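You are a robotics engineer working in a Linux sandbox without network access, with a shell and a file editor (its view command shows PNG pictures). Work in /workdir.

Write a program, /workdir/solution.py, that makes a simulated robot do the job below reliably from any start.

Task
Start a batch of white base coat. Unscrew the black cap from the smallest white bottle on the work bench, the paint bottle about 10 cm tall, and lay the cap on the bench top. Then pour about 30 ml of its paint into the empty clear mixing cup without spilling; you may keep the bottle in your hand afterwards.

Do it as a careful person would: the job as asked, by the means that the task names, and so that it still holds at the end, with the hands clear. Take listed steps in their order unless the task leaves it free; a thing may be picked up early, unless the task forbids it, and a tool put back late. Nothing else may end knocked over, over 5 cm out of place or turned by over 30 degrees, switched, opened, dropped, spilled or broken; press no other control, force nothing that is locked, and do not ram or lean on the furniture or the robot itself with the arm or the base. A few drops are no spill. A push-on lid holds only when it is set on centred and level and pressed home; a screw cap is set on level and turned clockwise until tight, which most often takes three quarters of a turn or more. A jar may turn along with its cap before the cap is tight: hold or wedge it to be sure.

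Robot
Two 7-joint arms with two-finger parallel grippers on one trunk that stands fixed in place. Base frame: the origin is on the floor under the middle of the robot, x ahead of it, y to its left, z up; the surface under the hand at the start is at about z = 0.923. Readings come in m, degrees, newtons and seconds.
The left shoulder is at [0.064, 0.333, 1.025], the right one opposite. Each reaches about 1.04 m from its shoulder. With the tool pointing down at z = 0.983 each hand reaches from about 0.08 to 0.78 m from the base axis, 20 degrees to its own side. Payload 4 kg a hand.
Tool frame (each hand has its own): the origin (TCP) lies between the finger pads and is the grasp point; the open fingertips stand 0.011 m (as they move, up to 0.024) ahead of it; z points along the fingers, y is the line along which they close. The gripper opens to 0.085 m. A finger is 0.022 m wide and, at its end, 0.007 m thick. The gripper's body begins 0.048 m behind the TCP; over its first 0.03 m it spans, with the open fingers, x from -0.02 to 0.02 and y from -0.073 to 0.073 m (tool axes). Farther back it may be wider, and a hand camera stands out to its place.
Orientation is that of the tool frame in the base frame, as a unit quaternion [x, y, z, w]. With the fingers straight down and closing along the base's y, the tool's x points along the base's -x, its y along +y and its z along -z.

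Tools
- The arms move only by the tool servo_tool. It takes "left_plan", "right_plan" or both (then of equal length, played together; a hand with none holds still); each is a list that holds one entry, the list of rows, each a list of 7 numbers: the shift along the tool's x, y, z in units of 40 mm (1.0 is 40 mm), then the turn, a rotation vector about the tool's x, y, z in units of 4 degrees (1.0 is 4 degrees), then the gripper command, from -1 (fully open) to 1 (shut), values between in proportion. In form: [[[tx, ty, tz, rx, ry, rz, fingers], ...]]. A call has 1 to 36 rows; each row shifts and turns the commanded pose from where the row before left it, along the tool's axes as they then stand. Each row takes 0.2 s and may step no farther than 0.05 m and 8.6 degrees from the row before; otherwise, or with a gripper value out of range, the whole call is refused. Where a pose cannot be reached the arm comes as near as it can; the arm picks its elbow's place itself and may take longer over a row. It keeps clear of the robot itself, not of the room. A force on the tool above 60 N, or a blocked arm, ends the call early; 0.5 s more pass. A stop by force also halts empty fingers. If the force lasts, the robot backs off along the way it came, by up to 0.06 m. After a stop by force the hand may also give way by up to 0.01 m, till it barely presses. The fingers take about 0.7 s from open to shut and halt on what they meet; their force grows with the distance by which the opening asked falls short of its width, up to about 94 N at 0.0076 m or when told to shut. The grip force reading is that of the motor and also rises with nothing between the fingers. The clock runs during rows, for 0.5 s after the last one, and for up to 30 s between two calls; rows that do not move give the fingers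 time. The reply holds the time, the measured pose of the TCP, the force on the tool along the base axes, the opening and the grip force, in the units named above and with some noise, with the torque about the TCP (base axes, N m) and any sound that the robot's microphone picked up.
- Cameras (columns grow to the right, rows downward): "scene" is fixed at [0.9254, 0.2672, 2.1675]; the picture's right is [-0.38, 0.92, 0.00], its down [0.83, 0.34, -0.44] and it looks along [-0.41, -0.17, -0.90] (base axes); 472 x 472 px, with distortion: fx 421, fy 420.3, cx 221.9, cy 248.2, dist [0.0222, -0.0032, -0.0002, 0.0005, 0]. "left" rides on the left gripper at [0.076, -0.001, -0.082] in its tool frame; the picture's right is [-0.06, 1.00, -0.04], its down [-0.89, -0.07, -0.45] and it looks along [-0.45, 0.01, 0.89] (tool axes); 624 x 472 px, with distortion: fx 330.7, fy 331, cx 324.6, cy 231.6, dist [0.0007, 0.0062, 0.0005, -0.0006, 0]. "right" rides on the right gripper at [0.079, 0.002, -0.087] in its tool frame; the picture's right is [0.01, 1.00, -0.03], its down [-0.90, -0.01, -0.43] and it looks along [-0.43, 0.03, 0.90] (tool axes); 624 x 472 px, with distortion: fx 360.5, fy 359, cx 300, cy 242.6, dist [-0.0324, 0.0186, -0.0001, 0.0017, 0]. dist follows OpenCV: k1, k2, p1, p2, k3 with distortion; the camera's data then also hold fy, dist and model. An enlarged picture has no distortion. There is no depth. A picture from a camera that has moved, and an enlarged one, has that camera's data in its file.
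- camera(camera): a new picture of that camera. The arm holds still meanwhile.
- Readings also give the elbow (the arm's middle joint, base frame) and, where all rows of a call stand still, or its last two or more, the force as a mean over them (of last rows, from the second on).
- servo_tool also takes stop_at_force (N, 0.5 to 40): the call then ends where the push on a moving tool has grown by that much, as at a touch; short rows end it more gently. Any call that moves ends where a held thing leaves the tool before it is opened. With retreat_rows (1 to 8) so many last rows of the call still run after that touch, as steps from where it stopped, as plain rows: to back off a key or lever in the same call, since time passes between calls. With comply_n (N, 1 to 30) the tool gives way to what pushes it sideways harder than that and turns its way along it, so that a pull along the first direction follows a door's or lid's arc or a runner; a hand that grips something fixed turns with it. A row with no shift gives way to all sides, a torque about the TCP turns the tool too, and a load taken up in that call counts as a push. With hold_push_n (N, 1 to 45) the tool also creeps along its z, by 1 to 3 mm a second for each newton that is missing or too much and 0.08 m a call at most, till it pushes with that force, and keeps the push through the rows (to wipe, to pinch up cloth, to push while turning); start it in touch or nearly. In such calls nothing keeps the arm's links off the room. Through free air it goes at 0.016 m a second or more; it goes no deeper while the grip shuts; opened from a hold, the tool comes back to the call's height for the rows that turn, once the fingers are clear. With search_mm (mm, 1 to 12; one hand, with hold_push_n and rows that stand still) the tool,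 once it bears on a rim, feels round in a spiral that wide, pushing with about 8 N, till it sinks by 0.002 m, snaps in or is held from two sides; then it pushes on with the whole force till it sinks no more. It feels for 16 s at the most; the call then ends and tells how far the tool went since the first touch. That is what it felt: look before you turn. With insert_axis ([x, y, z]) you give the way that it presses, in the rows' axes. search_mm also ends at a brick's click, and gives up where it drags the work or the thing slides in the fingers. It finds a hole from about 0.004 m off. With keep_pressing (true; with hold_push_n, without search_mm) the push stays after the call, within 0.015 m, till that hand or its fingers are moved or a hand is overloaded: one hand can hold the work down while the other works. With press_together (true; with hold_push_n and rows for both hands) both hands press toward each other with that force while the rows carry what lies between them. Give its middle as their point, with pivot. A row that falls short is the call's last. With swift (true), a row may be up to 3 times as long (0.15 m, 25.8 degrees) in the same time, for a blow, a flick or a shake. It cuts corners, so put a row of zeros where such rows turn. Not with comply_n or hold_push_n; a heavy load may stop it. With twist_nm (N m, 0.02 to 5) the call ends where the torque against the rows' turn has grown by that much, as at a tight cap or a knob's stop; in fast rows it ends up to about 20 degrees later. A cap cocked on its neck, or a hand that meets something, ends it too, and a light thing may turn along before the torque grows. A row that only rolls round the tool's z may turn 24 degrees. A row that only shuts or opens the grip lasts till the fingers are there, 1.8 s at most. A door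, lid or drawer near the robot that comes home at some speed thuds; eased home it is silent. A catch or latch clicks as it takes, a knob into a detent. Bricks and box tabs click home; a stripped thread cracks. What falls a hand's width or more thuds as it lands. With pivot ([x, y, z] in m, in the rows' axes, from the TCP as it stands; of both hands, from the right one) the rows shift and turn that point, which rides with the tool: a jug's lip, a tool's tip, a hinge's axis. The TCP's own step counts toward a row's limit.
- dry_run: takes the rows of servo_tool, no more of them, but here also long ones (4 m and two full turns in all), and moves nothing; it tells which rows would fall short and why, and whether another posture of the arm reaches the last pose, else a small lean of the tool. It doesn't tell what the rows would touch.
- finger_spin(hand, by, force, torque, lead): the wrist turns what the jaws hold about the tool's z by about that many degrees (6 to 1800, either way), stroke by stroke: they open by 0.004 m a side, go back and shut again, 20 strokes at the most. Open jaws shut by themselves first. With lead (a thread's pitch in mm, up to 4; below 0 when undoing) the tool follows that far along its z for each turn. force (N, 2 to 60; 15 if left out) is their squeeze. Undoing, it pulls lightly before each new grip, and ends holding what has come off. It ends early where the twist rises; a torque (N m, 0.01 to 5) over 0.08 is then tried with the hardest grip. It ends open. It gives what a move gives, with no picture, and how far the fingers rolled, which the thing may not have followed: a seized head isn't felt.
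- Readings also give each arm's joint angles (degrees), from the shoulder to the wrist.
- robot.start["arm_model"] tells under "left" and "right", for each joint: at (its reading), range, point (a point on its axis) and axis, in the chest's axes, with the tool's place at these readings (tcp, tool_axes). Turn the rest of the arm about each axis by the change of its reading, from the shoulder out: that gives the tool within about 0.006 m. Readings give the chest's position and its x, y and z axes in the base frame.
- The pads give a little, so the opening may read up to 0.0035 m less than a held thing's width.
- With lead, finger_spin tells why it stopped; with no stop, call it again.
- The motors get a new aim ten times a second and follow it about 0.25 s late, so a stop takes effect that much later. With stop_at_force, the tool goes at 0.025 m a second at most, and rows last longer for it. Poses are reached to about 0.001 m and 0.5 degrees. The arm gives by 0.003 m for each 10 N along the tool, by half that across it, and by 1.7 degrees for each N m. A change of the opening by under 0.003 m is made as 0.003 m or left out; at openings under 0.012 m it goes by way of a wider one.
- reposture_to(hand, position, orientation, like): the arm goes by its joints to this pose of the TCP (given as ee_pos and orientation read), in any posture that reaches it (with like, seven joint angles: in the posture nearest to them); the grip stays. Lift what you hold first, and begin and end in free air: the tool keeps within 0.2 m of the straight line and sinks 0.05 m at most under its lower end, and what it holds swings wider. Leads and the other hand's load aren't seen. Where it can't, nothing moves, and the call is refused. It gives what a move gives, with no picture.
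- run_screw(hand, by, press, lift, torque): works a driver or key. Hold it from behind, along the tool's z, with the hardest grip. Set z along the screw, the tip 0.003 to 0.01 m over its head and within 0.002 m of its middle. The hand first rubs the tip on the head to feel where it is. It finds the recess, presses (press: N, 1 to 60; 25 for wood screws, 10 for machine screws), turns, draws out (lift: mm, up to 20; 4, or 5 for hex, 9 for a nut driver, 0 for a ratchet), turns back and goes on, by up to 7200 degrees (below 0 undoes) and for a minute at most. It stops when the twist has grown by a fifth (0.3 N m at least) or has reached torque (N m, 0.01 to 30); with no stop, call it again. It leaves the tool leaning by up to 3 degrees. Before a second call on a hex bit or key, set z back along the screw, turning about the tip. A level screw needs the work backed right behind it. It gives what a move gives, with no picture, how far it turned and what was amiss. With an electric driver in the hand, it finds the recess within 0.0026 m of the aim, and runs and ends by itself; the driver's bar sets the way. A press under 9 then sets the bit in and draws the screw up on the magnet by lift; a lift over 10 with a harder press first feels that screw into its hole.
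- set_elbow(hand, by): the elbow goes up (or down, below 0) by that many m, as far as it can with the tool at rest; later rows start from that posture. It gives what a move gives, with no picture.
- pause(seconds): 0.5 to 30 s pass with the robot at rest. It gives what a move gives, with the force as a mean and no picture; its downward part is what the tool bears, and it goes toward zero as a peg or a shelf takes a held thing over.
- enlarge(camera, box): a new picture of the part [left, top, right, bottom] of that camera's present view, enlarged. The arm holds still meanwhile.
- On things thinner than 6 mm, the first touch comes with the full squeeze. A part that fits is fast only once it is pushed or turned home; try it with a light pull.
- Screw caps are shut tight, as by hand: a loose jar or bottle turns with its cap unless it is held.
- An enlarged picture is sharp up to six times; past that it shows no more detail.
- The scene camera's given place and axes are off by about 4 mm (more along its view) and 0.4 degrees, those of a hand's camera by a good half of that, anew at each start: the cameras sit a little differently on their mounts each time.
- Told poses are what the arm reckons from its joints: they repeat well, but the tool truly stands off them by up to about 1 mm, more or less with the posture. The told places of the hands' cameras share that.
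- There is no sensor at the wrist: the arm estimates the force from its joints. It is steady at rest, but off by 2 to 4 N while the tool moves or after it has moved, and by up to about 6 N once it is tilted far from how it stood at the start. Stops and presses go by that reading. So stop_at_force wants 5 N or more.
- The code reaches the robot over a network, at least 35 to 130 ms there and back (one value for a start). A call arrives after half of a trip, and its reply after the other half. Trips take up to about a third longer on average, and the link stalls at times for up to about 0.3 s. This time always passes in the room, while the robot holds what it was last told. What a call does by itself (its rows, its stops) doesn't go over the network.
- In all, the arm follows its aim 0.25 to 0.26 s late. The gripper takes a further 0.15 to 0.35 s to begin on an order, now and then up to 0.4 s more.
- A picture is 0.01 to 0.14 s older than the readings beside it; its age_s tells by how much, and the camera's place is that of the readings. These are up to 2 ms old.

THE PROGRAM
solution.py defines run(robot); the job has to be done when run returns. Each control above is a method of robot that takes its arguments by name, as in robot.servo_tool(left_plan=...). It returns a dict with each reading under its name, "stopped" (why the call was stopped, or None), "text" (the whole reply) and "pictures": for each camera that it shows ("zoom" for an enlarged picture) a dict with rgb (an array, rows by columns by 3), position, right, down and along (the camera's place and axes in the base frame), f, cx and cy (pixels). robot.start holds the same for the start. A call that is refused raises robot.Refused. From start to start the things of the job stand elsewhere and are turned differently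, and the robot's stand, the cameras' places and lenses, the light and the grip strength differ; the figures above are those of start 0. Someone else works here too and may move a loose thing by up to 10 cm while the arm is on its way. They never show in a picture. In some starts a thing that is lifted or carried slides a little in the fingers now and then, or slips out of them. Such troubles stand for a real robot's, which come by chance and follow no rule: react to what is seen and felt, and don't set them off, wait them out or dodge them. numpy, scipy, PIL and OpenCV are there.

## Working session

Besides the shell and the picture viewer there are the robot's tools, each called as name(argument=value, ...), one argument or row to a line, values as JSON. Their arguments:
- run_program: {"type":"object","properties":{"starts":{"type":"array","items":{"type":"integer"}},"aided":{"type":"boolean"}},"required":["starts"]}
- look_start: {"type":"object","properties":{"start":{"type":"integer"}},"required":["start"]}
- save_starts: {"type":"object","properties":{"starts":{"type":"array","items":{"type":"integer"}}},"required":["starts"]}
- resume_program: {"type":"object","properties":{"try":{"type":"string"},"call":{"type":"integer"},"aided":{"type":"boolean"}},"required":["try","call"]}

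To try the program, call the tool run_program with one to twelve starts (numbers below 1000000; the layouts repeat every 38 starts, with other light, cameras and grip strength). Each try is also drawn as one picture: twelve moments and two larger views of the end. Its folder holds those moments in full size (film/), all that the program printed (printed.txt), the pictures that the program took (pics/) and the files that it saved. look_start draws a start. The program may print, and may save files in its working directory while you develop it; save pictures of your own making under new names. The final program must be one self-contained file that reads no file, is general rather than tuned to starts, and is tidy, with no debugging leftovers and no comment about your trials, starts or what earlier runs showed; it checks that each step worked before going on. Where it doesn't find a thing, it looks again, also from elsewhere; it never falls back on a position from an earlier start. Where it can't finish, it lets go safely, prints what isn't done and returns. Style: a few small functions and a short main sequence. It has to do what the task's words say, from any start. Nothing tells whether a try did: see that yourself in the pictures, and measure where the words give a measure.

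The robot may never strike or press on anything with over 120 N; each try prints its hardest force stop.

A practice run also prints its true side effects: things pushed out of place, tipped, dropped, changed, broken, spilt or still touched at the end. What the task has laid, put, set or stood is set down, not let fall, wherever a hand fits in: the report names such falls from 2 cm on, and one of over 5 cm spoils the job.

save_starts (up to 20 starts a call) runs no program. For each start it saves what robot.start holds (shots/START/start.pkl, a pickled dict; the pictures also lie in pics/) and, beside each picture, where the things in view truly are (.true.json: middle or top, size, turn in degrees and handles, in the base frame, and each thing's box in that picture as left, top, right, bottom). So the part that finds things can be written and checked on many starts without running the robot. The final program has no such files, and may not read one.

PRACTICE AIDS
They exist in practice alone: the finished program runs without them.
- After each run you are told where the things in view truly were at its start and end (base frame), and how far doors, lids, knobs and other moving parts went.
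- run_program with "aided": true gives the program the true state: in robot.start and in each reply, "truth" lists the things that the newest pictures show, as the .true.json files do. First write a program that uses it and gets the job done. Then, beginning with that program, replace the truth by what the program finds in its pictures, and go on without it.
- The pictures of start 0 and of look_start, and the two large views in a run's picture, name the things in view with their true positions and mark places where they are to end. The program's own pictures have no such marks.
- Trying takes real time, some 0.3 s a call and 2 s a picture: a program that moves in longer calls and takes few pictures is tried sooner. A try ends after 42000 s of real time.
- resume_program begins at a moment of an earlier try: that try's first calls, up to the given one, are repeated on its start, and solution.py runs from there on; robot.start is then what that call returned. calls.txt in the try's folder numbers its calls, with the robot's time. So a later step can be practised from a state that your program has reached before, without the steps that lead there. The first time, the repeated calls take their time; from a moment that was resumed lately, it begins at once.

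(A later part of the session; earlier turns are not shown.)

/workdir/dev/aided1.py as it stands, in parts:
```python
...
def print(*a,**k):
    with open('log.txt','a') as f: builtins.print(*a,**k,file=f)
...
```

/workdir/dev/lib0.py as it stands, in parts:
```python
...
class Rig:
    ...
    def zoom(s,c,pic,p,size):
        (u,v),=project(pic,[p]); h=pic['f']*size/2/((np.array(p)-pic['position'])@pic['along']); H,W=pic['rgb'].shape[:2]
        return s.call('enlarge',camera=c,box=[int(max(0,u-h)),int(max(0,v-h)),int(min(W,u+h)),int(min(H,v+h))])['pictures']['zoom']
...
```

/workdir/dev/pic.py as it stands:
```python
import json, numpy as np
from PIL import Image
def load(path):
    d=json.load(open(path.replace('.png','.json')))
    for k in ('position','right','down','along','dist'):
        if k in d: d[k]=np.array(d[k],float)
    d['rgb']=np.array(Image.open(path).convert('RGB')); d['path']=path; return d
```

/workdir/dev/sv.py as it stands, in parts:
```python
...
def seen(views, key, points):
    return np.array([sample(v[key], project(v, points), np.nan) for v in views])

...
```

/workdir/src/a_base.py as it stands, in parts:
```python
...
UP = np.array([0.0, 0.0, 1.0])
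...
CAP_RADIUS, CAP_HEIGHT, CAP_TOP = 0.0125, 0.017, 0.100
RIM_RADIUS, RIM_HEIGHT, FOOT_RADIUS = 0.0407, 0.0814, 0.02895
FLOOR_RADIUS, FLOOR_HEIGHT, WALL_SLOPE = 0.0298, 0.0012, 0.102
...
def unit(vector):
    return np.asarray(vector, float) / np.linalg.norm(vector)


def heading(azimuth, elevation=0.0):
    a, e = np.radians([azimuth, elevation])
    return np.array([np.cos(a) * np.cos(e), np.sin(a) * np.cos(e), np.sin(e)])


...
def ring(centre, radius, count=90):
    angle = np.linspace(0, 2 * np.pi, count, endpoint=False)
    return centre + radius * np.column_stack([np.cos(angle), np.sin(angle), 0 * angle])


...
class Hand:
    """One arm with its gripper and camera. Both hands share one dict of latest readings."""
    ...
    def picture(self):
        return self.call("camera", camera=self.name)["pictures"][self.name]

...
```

View /workdir/dev/m.png

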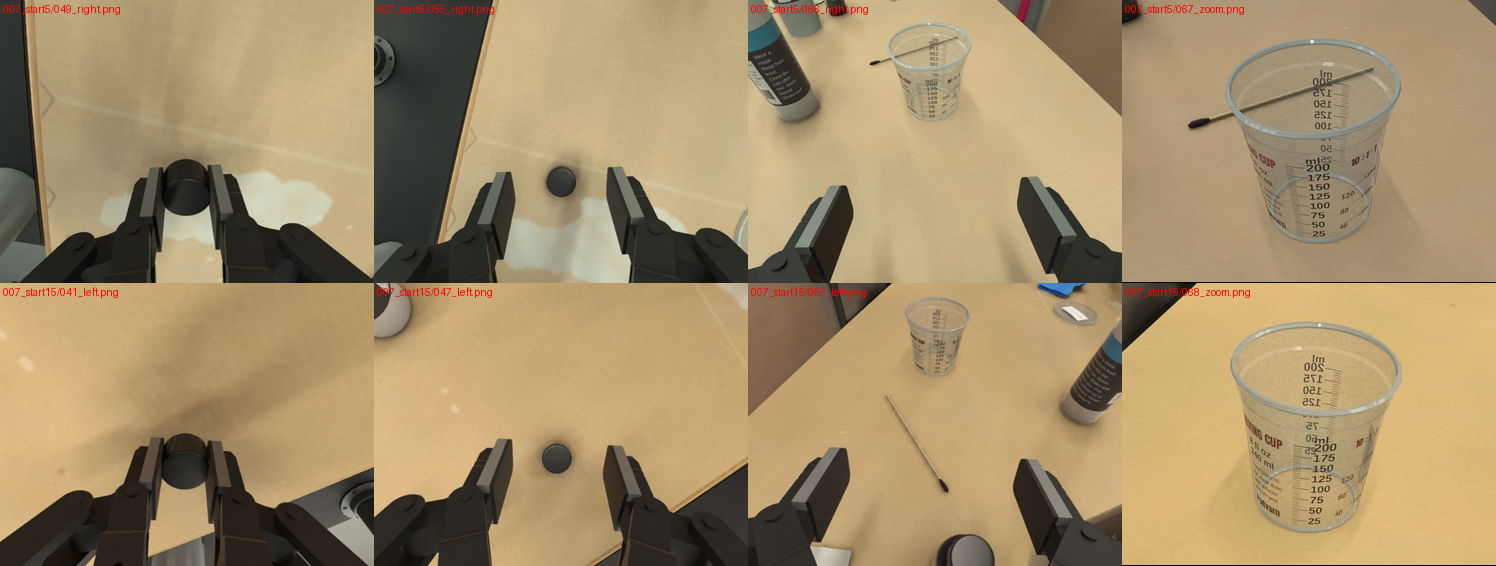

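```bash
cd /workdir && cp src/b_vision.py dev/b_vision_old.py && cp src/a_base.py dev/a_base_old.py && cat > src/b_vision.py <<'EOF'
# ---------------------------------------------------------------- pictures

def project(picture, points):
    offset = points - picture["position"]
    depth = np.maximum(offset @ picture["along"], 0.01)
    x, y = offset @ picture["right"] / depth, offset @ picture["down"] / depth
    k1, k2, p1, p2, k3 = picture.get("dist", np.zeros(5))
    r2 = np.minimum(x * x + y * y, 2.0)
    gain = 1 + r2 * (k1 + r2 * (k2 + r2 * k3)) + 2 * (p1 * y + p2 * x)
    return np.stack([picture["f"] * (x * gain + p2 * r2) + picture["cx"],
                     picture.get("fy", picture["f"]) * (y * gain + p1 * r2) + picture["cy"]], -1)


def pixels_per_mm(picture, point):
    return picture["f"] / ((point - picture["position"]) @ picture["along"]) / 1000


def sample(image, pixels, outside=0.0):
    return ndimage.map_coordinates(image, [pixels[..., 1], pixels[..., 0]], order=1, cval=outside)


def smoothed(picture, sigma):
    return cv2.GaussianBlur(picture["rgb"].astype(np.float32), (0, 0), max(sigma, 0.5)) + 10


def brightness(picture, sigma):
    return np.log(smoothed(picture, sigma).max(-1))


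def paleness(picture, sigma):
    """Log of blue over red: low on the tan bench, in light or shade, and high on white things."""
    rgb = smoothed(picture, sigma)
    return np.log(rgb[..., 2] / rgb[..., 0])


def outward(outline):
    """Unit normals of a closed outline in a picture."""
    along = np.roll(outline, -1, 0) - np.roll(outline, 1, 0)
    normals = along[:, ::-1] * [1, -1] / np.linalg.norm(along, axis=1, keepdims=True)
    return normals * np.sign(np.sum((outline - outline.mean(0)) * normals))


def facing(picture, place):
    """For each point of a ring round the place: from 1 on the camera's side to -1 opposite."""
    return ring(0, 1) @ unit((picture["position"] - place) * [1, 1, 0])


# ---------------------------------------------------------------- measuring from close by

def fit_outlines(picture, place, outlines, strength):
    """Move the place till its outlines lie on the strongest lines; also the share that does."""
    scale = pixels_per_mm(picture, place)
    for reach_mm in (9, 6, 4, 2, 2):
        drawn = project(picture, place + outlines)
        normals = np.array([outward(outline) for outline in drawn])
        offsets = np.linspace(-reach_mm, reach_mm, 61) * scale
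        best = strength(drawn + offsets[:, None, None, None] * normals).argmax(0)
        found = drawn + offsets[best][..., None] * normals

        def misses_mm(guess):
            return np.sum((project(picture, guess + outlines) - found) * normals, -1).ravel() / scale

        fit = least_squares(misses_mm, place, loss="cauchy", f_scale=0.3, x_scale=0.001)
        place = fit.x
    return place, np.mean(np.abs(fit.fun) < 0.4)


def fit_cup(picture, foot):
    scale = pixels_per_mm(picture, foot)
    ridges = paleness(picture, 0.8 * scale) - paleness(picture, 2 * scale)
    rings = np.array([ring(RIM_HEIGHT * UP, RIM_RADIUS), ring(0.001 * UP, FOOT_RADIUS)])
    return fit_outlines(picture, foot, rings, lambda pixels: sample(ridges, pixels))


def fit_cap(picture, middle):
    light = brightness(picture, 0.3 * pixels_per_mm(picture, middle))
    rims = np.vstack([ring(end * CAP_HEIGHT / 2 * UP, CAP_RADIUS) for end in (-1, 1)])
    outline = rims[cv2.convexHull(np.float32(project(picture, middle + rims)), returnPoints=False).T]
    return fit_outlines(picture, middle, outline, lambda pixels: np.gradient(sample(light, pixels), axis=0))


def slide_seen(picture, foot):
    """How far the upright bottle hangs below that foot, going by the lower edge of its cap."""
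    slides = np.arange(-0.015, 0.035, 0.0005)
    edge = ring(foot + (CAP_MIDDLE - CAP_HEIGHT / 2) * UP, CAP_RADIUS)[facing(picture, foot) > 0.7]
    light = sample(brightness(picture, 1.0), project(picture, edge - slides[:, None, None] * UP))
    return slides[ndimage.gaussian_filter1d(light.mean(1), 4, order=1).argmax()]


def paint_ml(picture, foot):
    """The paint in the cup, going by the near and the far edge of its surface."""
    scale = pixels_per_mm(picture, foot)
    pale, side = paleness(picture, 0.25 * scale), facing(picture, foot)
    depths = np.arange(0, 0.022, 0.0001)
    radii = FLOOR_RADIUS + WALL_SLOPE * depths
    volumes = 1e6 * np.pi / 3 * depths * (FLOOR_RADIUS ** 2 + FLOOR_RADIUS * radii + radii ** 2)
    contrasts = []
    for depth, radius in zip(depths, radii):
        edge = project(picture, ring(foot + (FLOOR_HEIGHT + depth) * UP, radius))
        across = 0.5 * scale * outward(edge)
        step = np.clip(sample(pale, edge - across) - sample(pale, edge + across), -0.15, 0.15)
        contrasts.append([step[side > 0.4].mean(), step[side < -0.4].mean()])
    return volumes[np.argmax(contrasts, 0)].mean() if np.max(contrasts, 0).min() > 0.03 else 0.0


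EOF
cd dev && cat > t_cap.py <<'EOF'
import sys,glob,json,time
exec(open('/workdir/dev/a_base_old.py').read()); CAP_MIDDLE=0.0915; exec(open('/workdir/src/b_vision.py').read())
from pic import load
np.set_printoptions(precision=1,suppress=True,linewidth=170)
rng=np.random.default_rng(0)
for s in range(4,16):
    d=f'/workdir/runs/007_start{s}'; T=json.load(open(d+'/seen.json')); t=T['white paint bottle']; B=np.array([*t['centre'][:2],t['foot_top_z'][0]])
    fs=[f for f in sorted(glob.glob(d+'/pics/*.png')) if '/000_' not in f]; M=B+CAP_MIDDLE*UP
    o=[]
    for f in fs[4:6]:
        p=load(f); r=[fit_cap(p,M+rng.normal(size=3)*[.004,.004,.008]) for k in range(10)]
        m,q=fit_cap(p,M); o+=[(m-M)*1000,round(q,2),sum(np.linalg.norm(a-m)<0.002 for a,_ in r),[round(b,2) for a,b in r if np.linalg.norm(a-m)>=0.002]]
    e=max(fit_cap(load(fs[4]),M+[dx,dy,0])[1] for dx,dy in ((.05,0),(0,.05),(0,-.05),(.04,.04)))
    print(s,*o,'empty',round(e,2),'slide',round(slide_seen(load(fs[6]),np.array([.38,0,B[2]+.13]))*1000,1),[l[29:62] for l in open(d+'/log.txt') if l.startswith('H closed')])
for k,t in T.items(): print(k,t.get('centre'),t.get('size'),end='; ')
EOF
python3 t_cap.py
```

```text
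4 [ 0.6 -0.3 -9.6] 0.83 10 [] [  4.5   1.  -21.1] 0.59 9 [np.float64(0.46)] empty 0.37 slide 0.0 [' (array([19.,  0., -1.]), 0) [-28']
5 [ -1.1  -2.8 -14.5] 0.66 10 [] [ -1.2  -3.  -13.7] 0.62 9 [np.float64(0.43)] empty 0.38 slide 29.0 [' (array([19.,  0.,  1.]), 0) [-26']
6 [ -8.1  -4.4 -23.4] 0.54 10 [] [ -8.3  -4.8 -23.2] 0.63 9 [np.float64(0.59)] empty 0.36 slide -3.5 [' (array([18., -0.,  1.]), 1) [-27']
7 [ 3.  -0.4 -7.5] 0.82 10 [] [ 2.2 -0.8 -5.4] 0.8 3 [np.float64(0.52), np.float64(0.5), np.float64(0.48), np.float64(0.52), np.float64(0.51), np.float64(0.36), np.float64(0.45)] empty 0.35 slide 0.0 [' (array([21.,  1., -1.]), 1) [-25']
8 [ -1.3  -2.5 -13.9] 0.79 8 [np.float64(0.32), np.float64(0.29)] [ -1.7  -2.6 -12.3] 0.78 10 [] empty 0.45 slide 31.5 [' (array([18.,  0., -0.]), 1) [-27']
9 [ -1.3  -2.1 -11.9] 0.63 9 [np.float64(0.3)] [ -1.3  -2.2 -11.1] 0.64 10 [] empty 0.32 slide -5.5 [' (array([19., -1., -0.]), 0) [-29']
10 [ -5.3  -3.3 -17.9] 0.66 10 [] [ -5.4  -3.4 -16.5] 0.66 10 [] empty 0.36 slide 5.0 ['(array([16.,  0.,  1.]), 0) [-25 ']
11 [ -1.   -3.2 -14.8] 0.73 10 [] [ -1.   -3.4 -13.6] 0.75 9 [np.float64(0.29)] empty 0.39 slide 29.0 ['(array([18., -0.,  1.]), 1) [-27 ']
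12 [ 3.3 -0.2 -2.3] 0.84 10 [] [ 3.  -0.6 -1.7] 0.85 10 [] empty 0.4 slide -5.0 [' (array([20.,  1.,  0.]), 1) [-27']
13 [  2.5  -2.6 -10.8] 0.8 10 [] [  8.9  -1.4 -27.7] 0.54 10 [] empty 0.33 slide 29.0 [' (array([18.,  0.,  1.]), 1) [-25']
14 [ -0.7  -0.7 -13.7] 0.87 10 [] [ -1.2  -0.6 -14.4] 0.78 10 [] empty 0.33 slide 13.0 ['1 (array([4., 0., 2.]), 1) [-26  ']
15 [ -1.1   0.3 -13.4] 0.76 10 [] [ -1.4   0.3 -13.3] 0.75 10 [] empty 0.33 slide -3.5 ['5 (array([19., -1.,  1.]), 1) [-2']
white paint bottle [0.431, 0.127, 0.96] [0.036, 0.036, 0.097]; work bench top None [1.0, 0.66]; mixing cup [0.742, 0.107, 0.953] [0.08, 0.078, 0.082]; bottle cap [0.657, 0.376, 1.004] [0.025, 0.025, 0.017]; reducer bottle [0.558, 0.351, 1.013] [0.062, 0.062, 0.203]; paper slip [0.503, -0.14, 0.915] None; cup lid [0.503, -0.14, 0.915] [0.089, 0.089, 0.006]; gloss clear bottle [0.524, 0.14, 0.995] [0.051, 0.051, 0.166]; nitrile glove [0.52, -0.299, 0.923] None; candy paint bottle [0.657, 0.376, 0.96] [0.036, 0.036, 0.097]; sanding pad [0.608, 0.478, 0.914] [0.128, 0.079, 0.004]; cotton swab [0.731, 0.25, 0.913] [0.158, 0.004, 0.004]; 
```

```bash
cd /workdir/dev && cat > t_cap2.py <<'EOF'
exec(open('t_cap.py').read().split('for s in')[0])
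from PIL import Image
out=[]
for s in (4,6,12,13,14,10):
    d=f'/workdir/runs/007_start{s}'; T=json.load(open(d+'/seen.json')); t=T['white paint bottle']; B=np.array([*t['centre'][:2],t['foot_top_z'][0]])
    fs=[f for f in sorted(glob.glob(d+'/pics/*.png')) if '/000_' not in f]; M=B+CAP_MIDDLE*UP
    p=load(fs[5]); im=(255*(p['rgb']/255)**0.55).astype(np.uint8)
    for e in (-1,1):
        for u in project(p,ring(M+e*0.0085*UP,0.0125,40)): cv2.circle(im,tuple(u.astype(int)),1,(255,0,0) if e>0 else (0,255,0),-1)
    c=project(p,M).astype(int); print(im.shape, np.linalg.norm(p['position']-M))
    out.append(cv2.resize(im[max(c[1]-150,0):c[1]+150,c[0]-150:c[0]+150],(500,500)))
Image.fromarray(np.vstack([np.hstack(out[:3]),np.hstack(out[3:])])).save('m.png')
EOF
python3 t_cap2.py
```

```text
(471, 624, 3) 0.19287252266717522
(471, 624, 3) 0.19315708633130707
(471, 624, 3) 0.1916967657525812
(471, 624, 3) 0.18575303496847642
(471, 624, 3) 0.1867729637822347
(471, 624, 3) 0.188696846820502
```

View /workdir/dev/m.png

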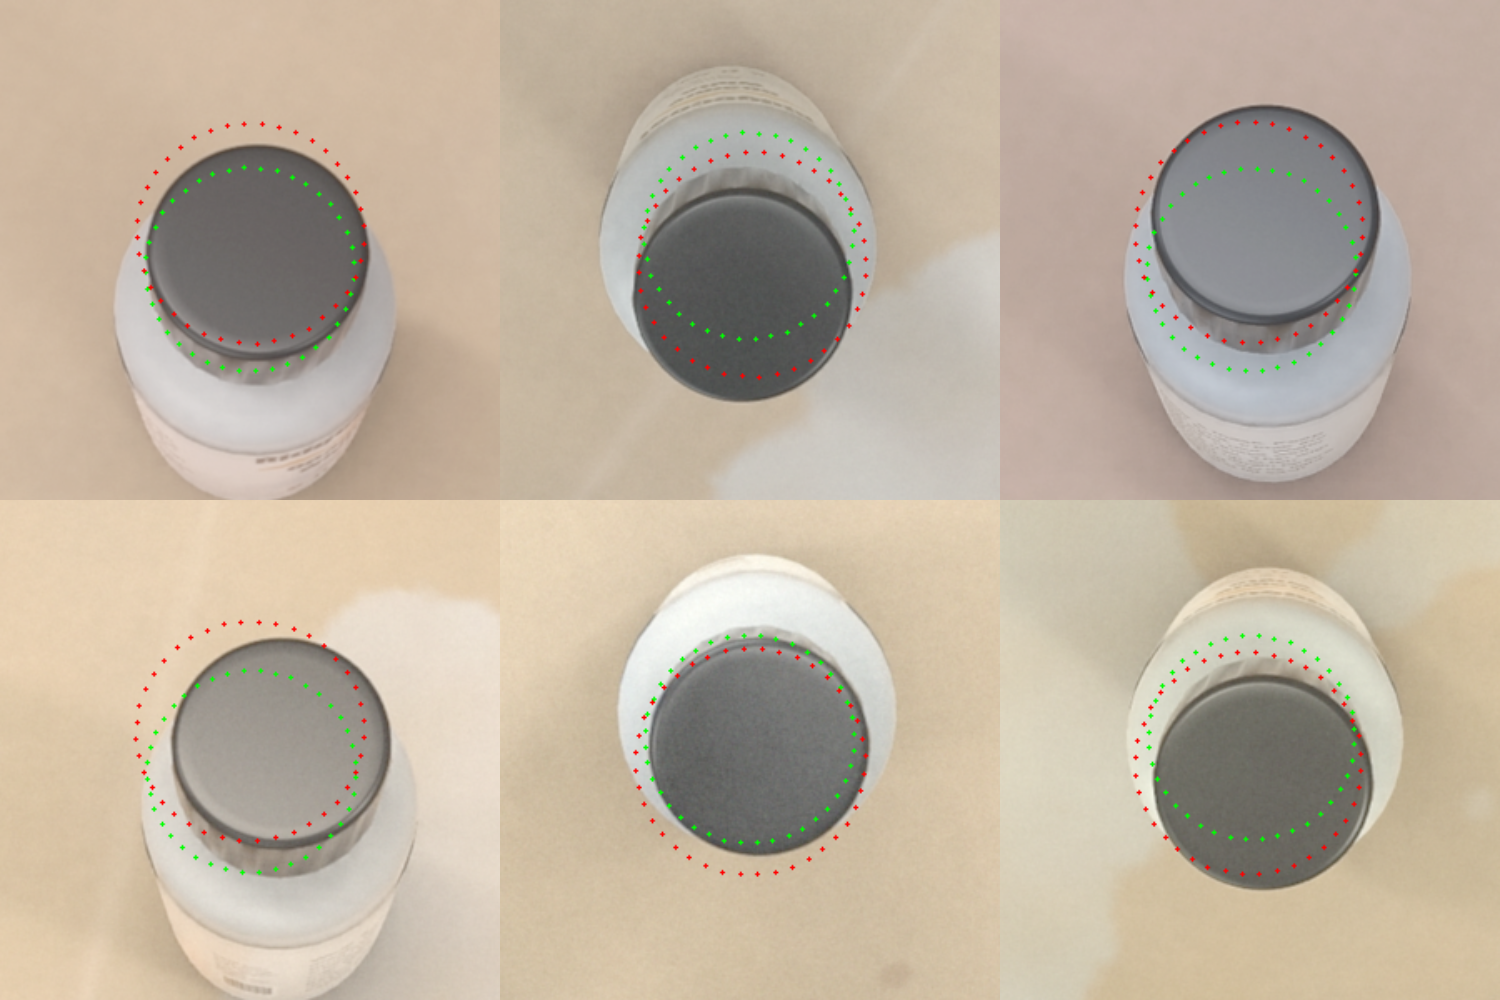

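```bash
cd /workdir && python3 - <<'EOF'
s=open('src/b_vision.py').read()
a=s.index('def fit_cap'); b=s.index('def paint_ml')
s=s[:a]+'''def fit_cap(picture, middle):
    light = brightness(picture, 0.3 * pixels_per_mm(picture, middle))
    rings = np.array([ring((CAP_HEIGHT / 2 - 0.001) * UP, CAP_TOP_RADIUS)])
    return fit_outlines(picture, middle, rings, lambda pixels: np.gradient(sample(light, pixels), axis=0))


def slide_seen(picture, foot):
    """How far the upright bottle hangs below that foot, going by the lower edge of its cap."""
    slides = np.arange(-0.015, 0.035, 0.0005)
    edge = ring(foot + (CAP_MIDDLE - CAP_HEIGHT / 2) * UP, CAP_RADIUS)[facing(picture, foot) > 0.7]
    light = np.exp(sample(brightness(picture, 1.0), project(picture, edge - slides[:, None, None] * UP)))
    unlettered = ndimage.grey_closing(light.mean(1), 20)
    return slides[ndimage.gaussian_filter1d(unlettered, 4, order=1).argmax()]


'''+s[b:]
open('src/b_vision.py','w').write(s)
EOF
cd dev; sed -i 's/CAP_MIDDLE=0.0915;/CAP_MIDDLE=0.0915; CAP_TOP_RADIUS=0.012;/; $d' t_cap.py; sed -i 's/\[round(b,2) for/[round(float(b),2) for/' t_cap.py; python3 t_cap.py | cut -c1-150
```

```text
4 [-2.1 -1.4  1.9] 0.92 10 [] [-2.3 -1.7  3.2] 1.0 10 [] empty 0.4 slide 9.5 [' (array([19.,  0., -1.]), 0) [-28']
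5 [ 2.7 -0.9  3.7] 1.0 10 [] [ 2.6 -1.1  4.5] 1.0 10 [] empty 0.34 slide 5.0 [' (array([19.,  0.,  1.]), 0) [-26']
6 [-3.6 -0.9 -2.2] 0.99 10 [] [-3.5 -0.9 -0.3] 1.0 10 [] empty 0.39 slide 5.5 [' (array([18., -0.,  1.]), 1) [-27']
7 [ 0.1 -1.2  2.7] 0.97 10 [] [-0.4 -1.5  4. ] 1.0 9 [0.31] empty 0.34 slide 5.0 [' (array([21.,  1., -1.]), 1) [-25']
8 [-3.8 -2.5 -3.5] 0.97 9 [0.29] [-3.9 -2.7 -3. ] 0.99 10 [] empty 0.37 slide 6.0 [' (array([18.,  0., -0.]), 1) [-27']
9 [ 1.8 -0.1  4.7] 0.99 9 [0.31] [ 1.7 -0.4  5.1] 1.0 10 [] empty 0.42 slide 6.5 [' (array([19., -1., -0.]), 0) [-29']
10 [-1.1 -1.9  0.4] 0.99 10 [] [-1.1 -2.1  2.2] 1.0 10 [] empty 0.32 slide 7.5 ['(array([16.,  0.,  1.]), 0) [-25 ']
11 [ 0.8 -1.5 -1.4] 1.0 10 [] [ 0.9 -1.6  0.2] 1.0 9 [0.26] empty 0.42 slide -1.5 ['(array([18., -0.,  1.]), 1) [-27 ']
12 [ 0.6 -1.4  8. ] 0.94 10 [] [ 0.7 -1.6  7.7] 1.0 10 [] empty 0.39 slide 3.0 [' (array([20.,  1.,  0.]), 1) [-27']
13 [-0.5 -3.3 -0.2] 1.0 10 [] [-0.3 -3.5 -0.1] 1.0 10 [] empty 0.34 slide 4.0 [' (array([18.,  0.,  1.]), 1) [-25']
14 [ 1.2 -1.3 -2.1] 0.96 10 [] [ 1.2 -1.4 -0.5] 1.0 10 [] empty 0.47 slide 14.0 ['1 (array([4., 0., 2.]), 1) [-26  ']
15 [ 1.  -0.7 -0.3] 1.0 10 [] [ 0.9 -0.8  0.3] 1.0 10 [] empty 0.36 slide 5.5 ['5 (array([19., -1.,  1.]), 1) [-2']
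```

```bash
cd /workdir/dev && cat > t_fing.py <<'EOF'
exec(open('t_cap.py').read().split('for s in')[0])
import pickle
from PIL import Image
def cam(p):
    T=np.eye(4); T[:3]=np.c_[p['right'],p['down'],p['along'],p['position']]; return T
def hand_pose(s,p):
    h='left' if 'left' in p['path'] else 'right'; S=pickle.load(open(f'/workdir/shots/{s}/start.pkl','rb'))
    P=Hand(None,h,S).pose
    return cam(p)@np.linalg.inv(cam(S['pictures'][h]))@P
def tips(w=0.011,z=0.011,y=0.0425):
    corner=np.vstack([np.linspace([-w,y,z-0.022],[-w,y,z-0.005],20),np.linspace([-w+0.005,y,z],[w-0.005,y,z],20)])
    return np.array([corner,corner*[1,-1,1]])
def fit_tips(p,P,**k):
    light=brightness(p,0.3*pixels_per_mm(p,P[:3,3]))
    return fit_outlines(p,P[:3,3],tips(**k)@P[:3,:3].T,lambda px:np.gradient(sample(light,px),axis=0))
out=[];E=[]
for s in range(4,16):
    d=f'/workdir/runs/007_start{s}'; T=json.load(open(d+'/seen.json')); t=T['white paint bottle']; B=np.array([*t['centre'][:2],t['foot_top_z'][0]])
    fs=[f for f in sorted(glob.glob(d+'/pics/*.png')) if '/000_' not in f]; M=B+CAP_MIDDLE*UP
    p=load(fs[4]); P=hand_pose(s,p); t,q=fit_tips(p,P); e=t-P[:3,3]; m,_=fit_cap(p,M)
    h='left' if 'left' in fs[4] else 'right'; o=[]
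    for f in fs[:4]:
        if h in f: p2=load(f); P2=hand_pose(s,p2); t2,q2=fit_tips(p2,P2); o+=[(t2-P2[:3,3])@P2[:3,:3]*1000,round(q2,2)]
    print(s,h,e@P[:3,:3]*1000,round(q,2),'cap',(m-M)@P[:3,:3]*1000,'res',(m-M-e)@P[:3,:3]*1000,*o); E.append((m-M-e)@P[:3,:3]*1000)
    im=(255*(p['rgb']/255)**0.6).astype(np.uint8); im=cv2.resize(im,None,fx=3,fy=3)
    for u in project(p,t+tips()@P[:3,:3].T).reshape(-1,2): cv2.circle(im,tuple((u*3+1).astype(int)),2,(255,0,0),-1)
    out.append(im[850:1350])
print(np.mean(E,0),np.std(E,0))
Image.fromarray(np.vstack(out[:2])).resize((1248,666)).save('m.png')
EOF
python3 t_fing.py
```

```text
4 right [-0.6  0.7 -2.3] 0.95 cap [-0.7  0.5 -3.1] res [-0.1 -0.2 -0.8] [-0.6  0.7 -2.3] 0.95 [-0.6  0.7 -2.2] 0.94
5 right [ 3.   1.9 -2.2] 0.95 cap [ 2.8  2.1 -3.1] res [-0.2  0.2 -0.9] [ 3.1  1.9 -2.1] 0.95 [ 3.1  1.9 -2.2] 0.95
6 right [-2.5 -1.7  0.9] 0.94 cap [-3.8 -1.5  1.3] res [-1.3  0.2  0.4] [-2.4 -1.7  0.9] 0.95 [-2.4 -1.7  0.9] 0.95
7 right [ 2.7 -0.5 -1.5] 0.95 cap [ 1.6  1.2 -2.2] res [-1.2  1.7 -0.7] [ 2.7 -0.5 -1.5] 0.95 [ 2.7 -0.6 -1.5] 0.95
8 right [-4.9  1.2  1.6] 0.95 cap [-5.5  1.8  0. ] res [-0.5  0.7 -1.6] [-5.   1.2  1.7] 0.94 [-5.   1.2  1.7] 0.95
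9 right [ 2.1  1.  -2.5] 0.95 cap [ 2.6  1.1 -4.2] res [ 0.5  0.2 -1.7] [ 2.3  1.  -2.5] 0.95 [ 2.3  0.9 -2.5] 0.95
10 right [-1.1  1.7 -0.8] 0.91 cap [-1.6  1.4 -0.9] res [-0.5 -0.3 -0. ] [-0.9  1.6 -0.8] 0.95 [-1.2  1.6 -0.8] 0.8
11 right [-0.1  2.2  0.9] 0.95 cap [-0.6  1.7  1.3] res [-0.5 -0.5  0.4] [0.2 2.1 0.9] 0.95 [0.3 2.1 0.9] 0.92
12 right [ 4.   2.6 -3.6] 0.95 cap [ 5.1  1.6 -6.1] res [ 1.1 -1.  -2.6] [ 3.9  2.6 -3.4] 0.95 [ 3.9  2.6 -3.6] 0.95
13 right [-2.   3.1  1.2] 0.95 cap [-1.3  3.  -0.8] res [ 0.7 -0.1 -2. ] [-2.   3.1  1.4] 0.95 [-2.1  3.2  1.3] 0.95
14 left [1.  0.6 1.7] 0.94 cap [1.  0.8 2.4] res [-0.   0.2  0.7] [1.  0.6 1.8] 0.95 [1.  0.6 1.8] 0.95
15 left [1.4 0.8 1.6] 0.95 cap [1.1 0.1 0.6] res [-0.3 -0.6 -1. ] [1.4 0.8 1.6] 0.95 [1.4 0.8 1.6] 0.95
[-0.2  0.  -0.8] [0.7 0.7 1. ]
```

View /workdir/dev/m.png

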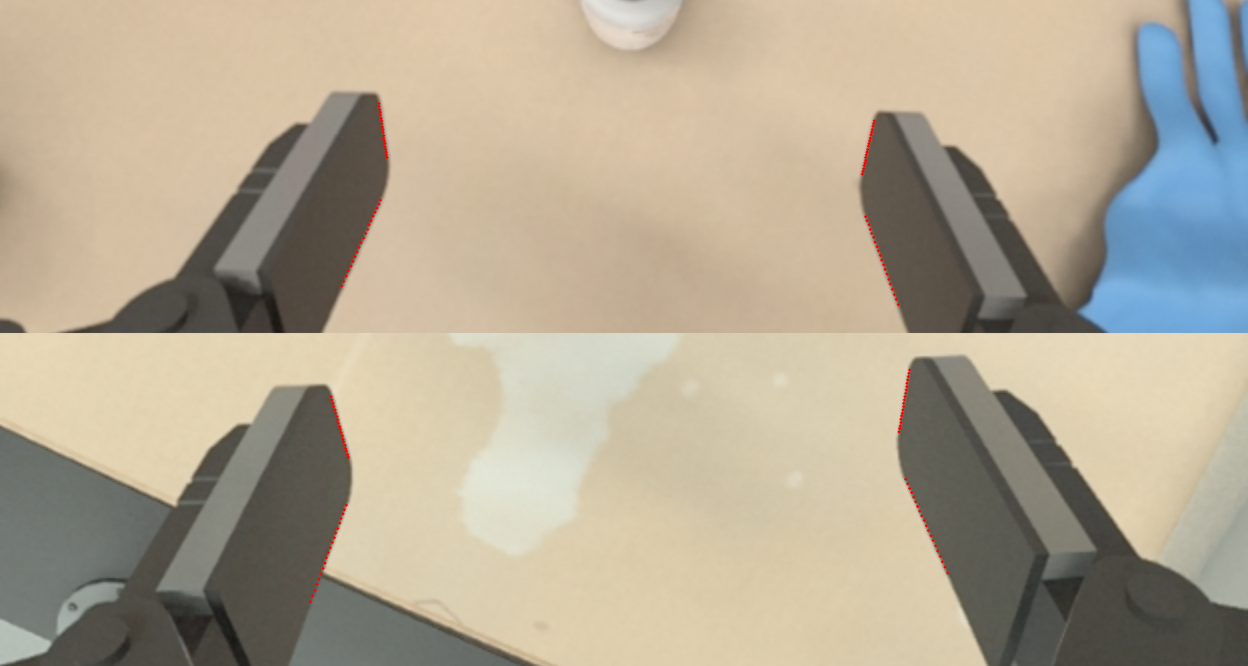

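```bash
cd /workdir/dev && cat > t_cup.py <<'EOF'
exec(open('t_cap.py').read().split('for s in')[0])
exec(open('/workdir/src/b_vision.py').read().replace('np.mean(np.abs(fit.fun) < 0.4)','np.mean(np.abs(fit.fun).reshape(len(outlines),-1) < 0.4,1)'))
np.set_printoptions(precision=2)
for s in range(4,16):
    d=f'/workdir/runs/007_start{s}'; T=json.load(open(d+'/seen.json')); t=T['mixing cup']; B=np.array([*t['centre'][:2],t['foot_top_z'][0]])
    fs=[f for f in sorted(glob.glob(d+'/pics/*zoom.png'))][1:]
    if not fs: continue
    p0=load(fs[0]); c,q=fit_cup(p0,B)
    r=[fit_cup(load(f),c) for f in fs[1:-1]]
    conv=[fit_cup(p0,B+rng.normal(size=3)*[.004,.004,.005]) for k in range(10)]
    off=[fit_cup(p0,B+0.025*heading(a)) for a in range(0,360,45)]
    print(s,q,'min q',np.min([b for a,b in r],0),'last',r[-1][1],'max shift',round(max(np.linalg.norm(a-c) for a,b in r)*1000,1),'bad',[(round(float(np.linalg.norm(a-c))*1000),*b.round(2).tolist()) for a,b in conv if np.linalg.norm(a-c)>0.001],'off',np.max([b for a,b in off if np.linalg.norm(a-c)>0.005],0))
EOF
python3 t_cup.py
```

```text
4 [0.9  0.99] min q [0.83 0.28] last [0.84 0.37] max shift 1.5 bad [] off [0.4  0.24]
5 [0.91 1.  ] min q [0.81 0.18] last [0.9  0.33] max shift 1.6 bad [] off [0.28 0.27]
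6 [0.77 0.96] min q [0.62 0.06] last [0.68 0.31] max shift 1.5 bad [(19, 0.23, 0.2), (16, 0.26, 0.21), (21, 0.16, 0.14), (31, 0.17, 0.19)] off [0.38 0.24]
7 [0.92 1.  ] min q [0.61 0.29] last [0.76 0.37] max shift 1.7 bad [] off [0.23 0.23]
8 [0.71 0.94] min q [0.64 0.28] last [0.69 0.33] max shift 0.9 bad [(34, 0.33, 0.14), (16, 0.17, 0.16), (18, 0.18, 0.18), (30, 0.33, 0.26)] off [0.23 0.23]
9 [0.79 0.9 ] min q [0.49 0.06] last [0.52 0.4 ] max shift 1.4 bad [] off [0.31 0.26]
10 [0.97 0.94] min q [0.7  0.13] last [0.74 0.33] max shift 1.5 bad [] off [0.23 0.27]
11 [0.93 1.  ] min q [0.72 0.04] last [0.76 0.29] max shift 1.4 bad [(31, 0.13, 0.22), (16, 0.22, 0.17), (14, 0.31, 0.19)] off [0.28 0.21]
12 [0.88 0.9 ] min q [0.73 0.13] last [0.81 0.3 ] max shift 1.2 bad [(24, 0.82, 0.09)] off [0.31 0.23]
13 [0.93 1.  ] min q [0.71 0.13] last [0.74 0.34] max shift 1.5 bad [(24, 0.8, 0.07)] off [0.28 0.27]
15 [0.96 1.  ] min q [0.72 0.27] last [0.8  0.37] max shift 1.7 bad [] off [0.34 0.22]
```

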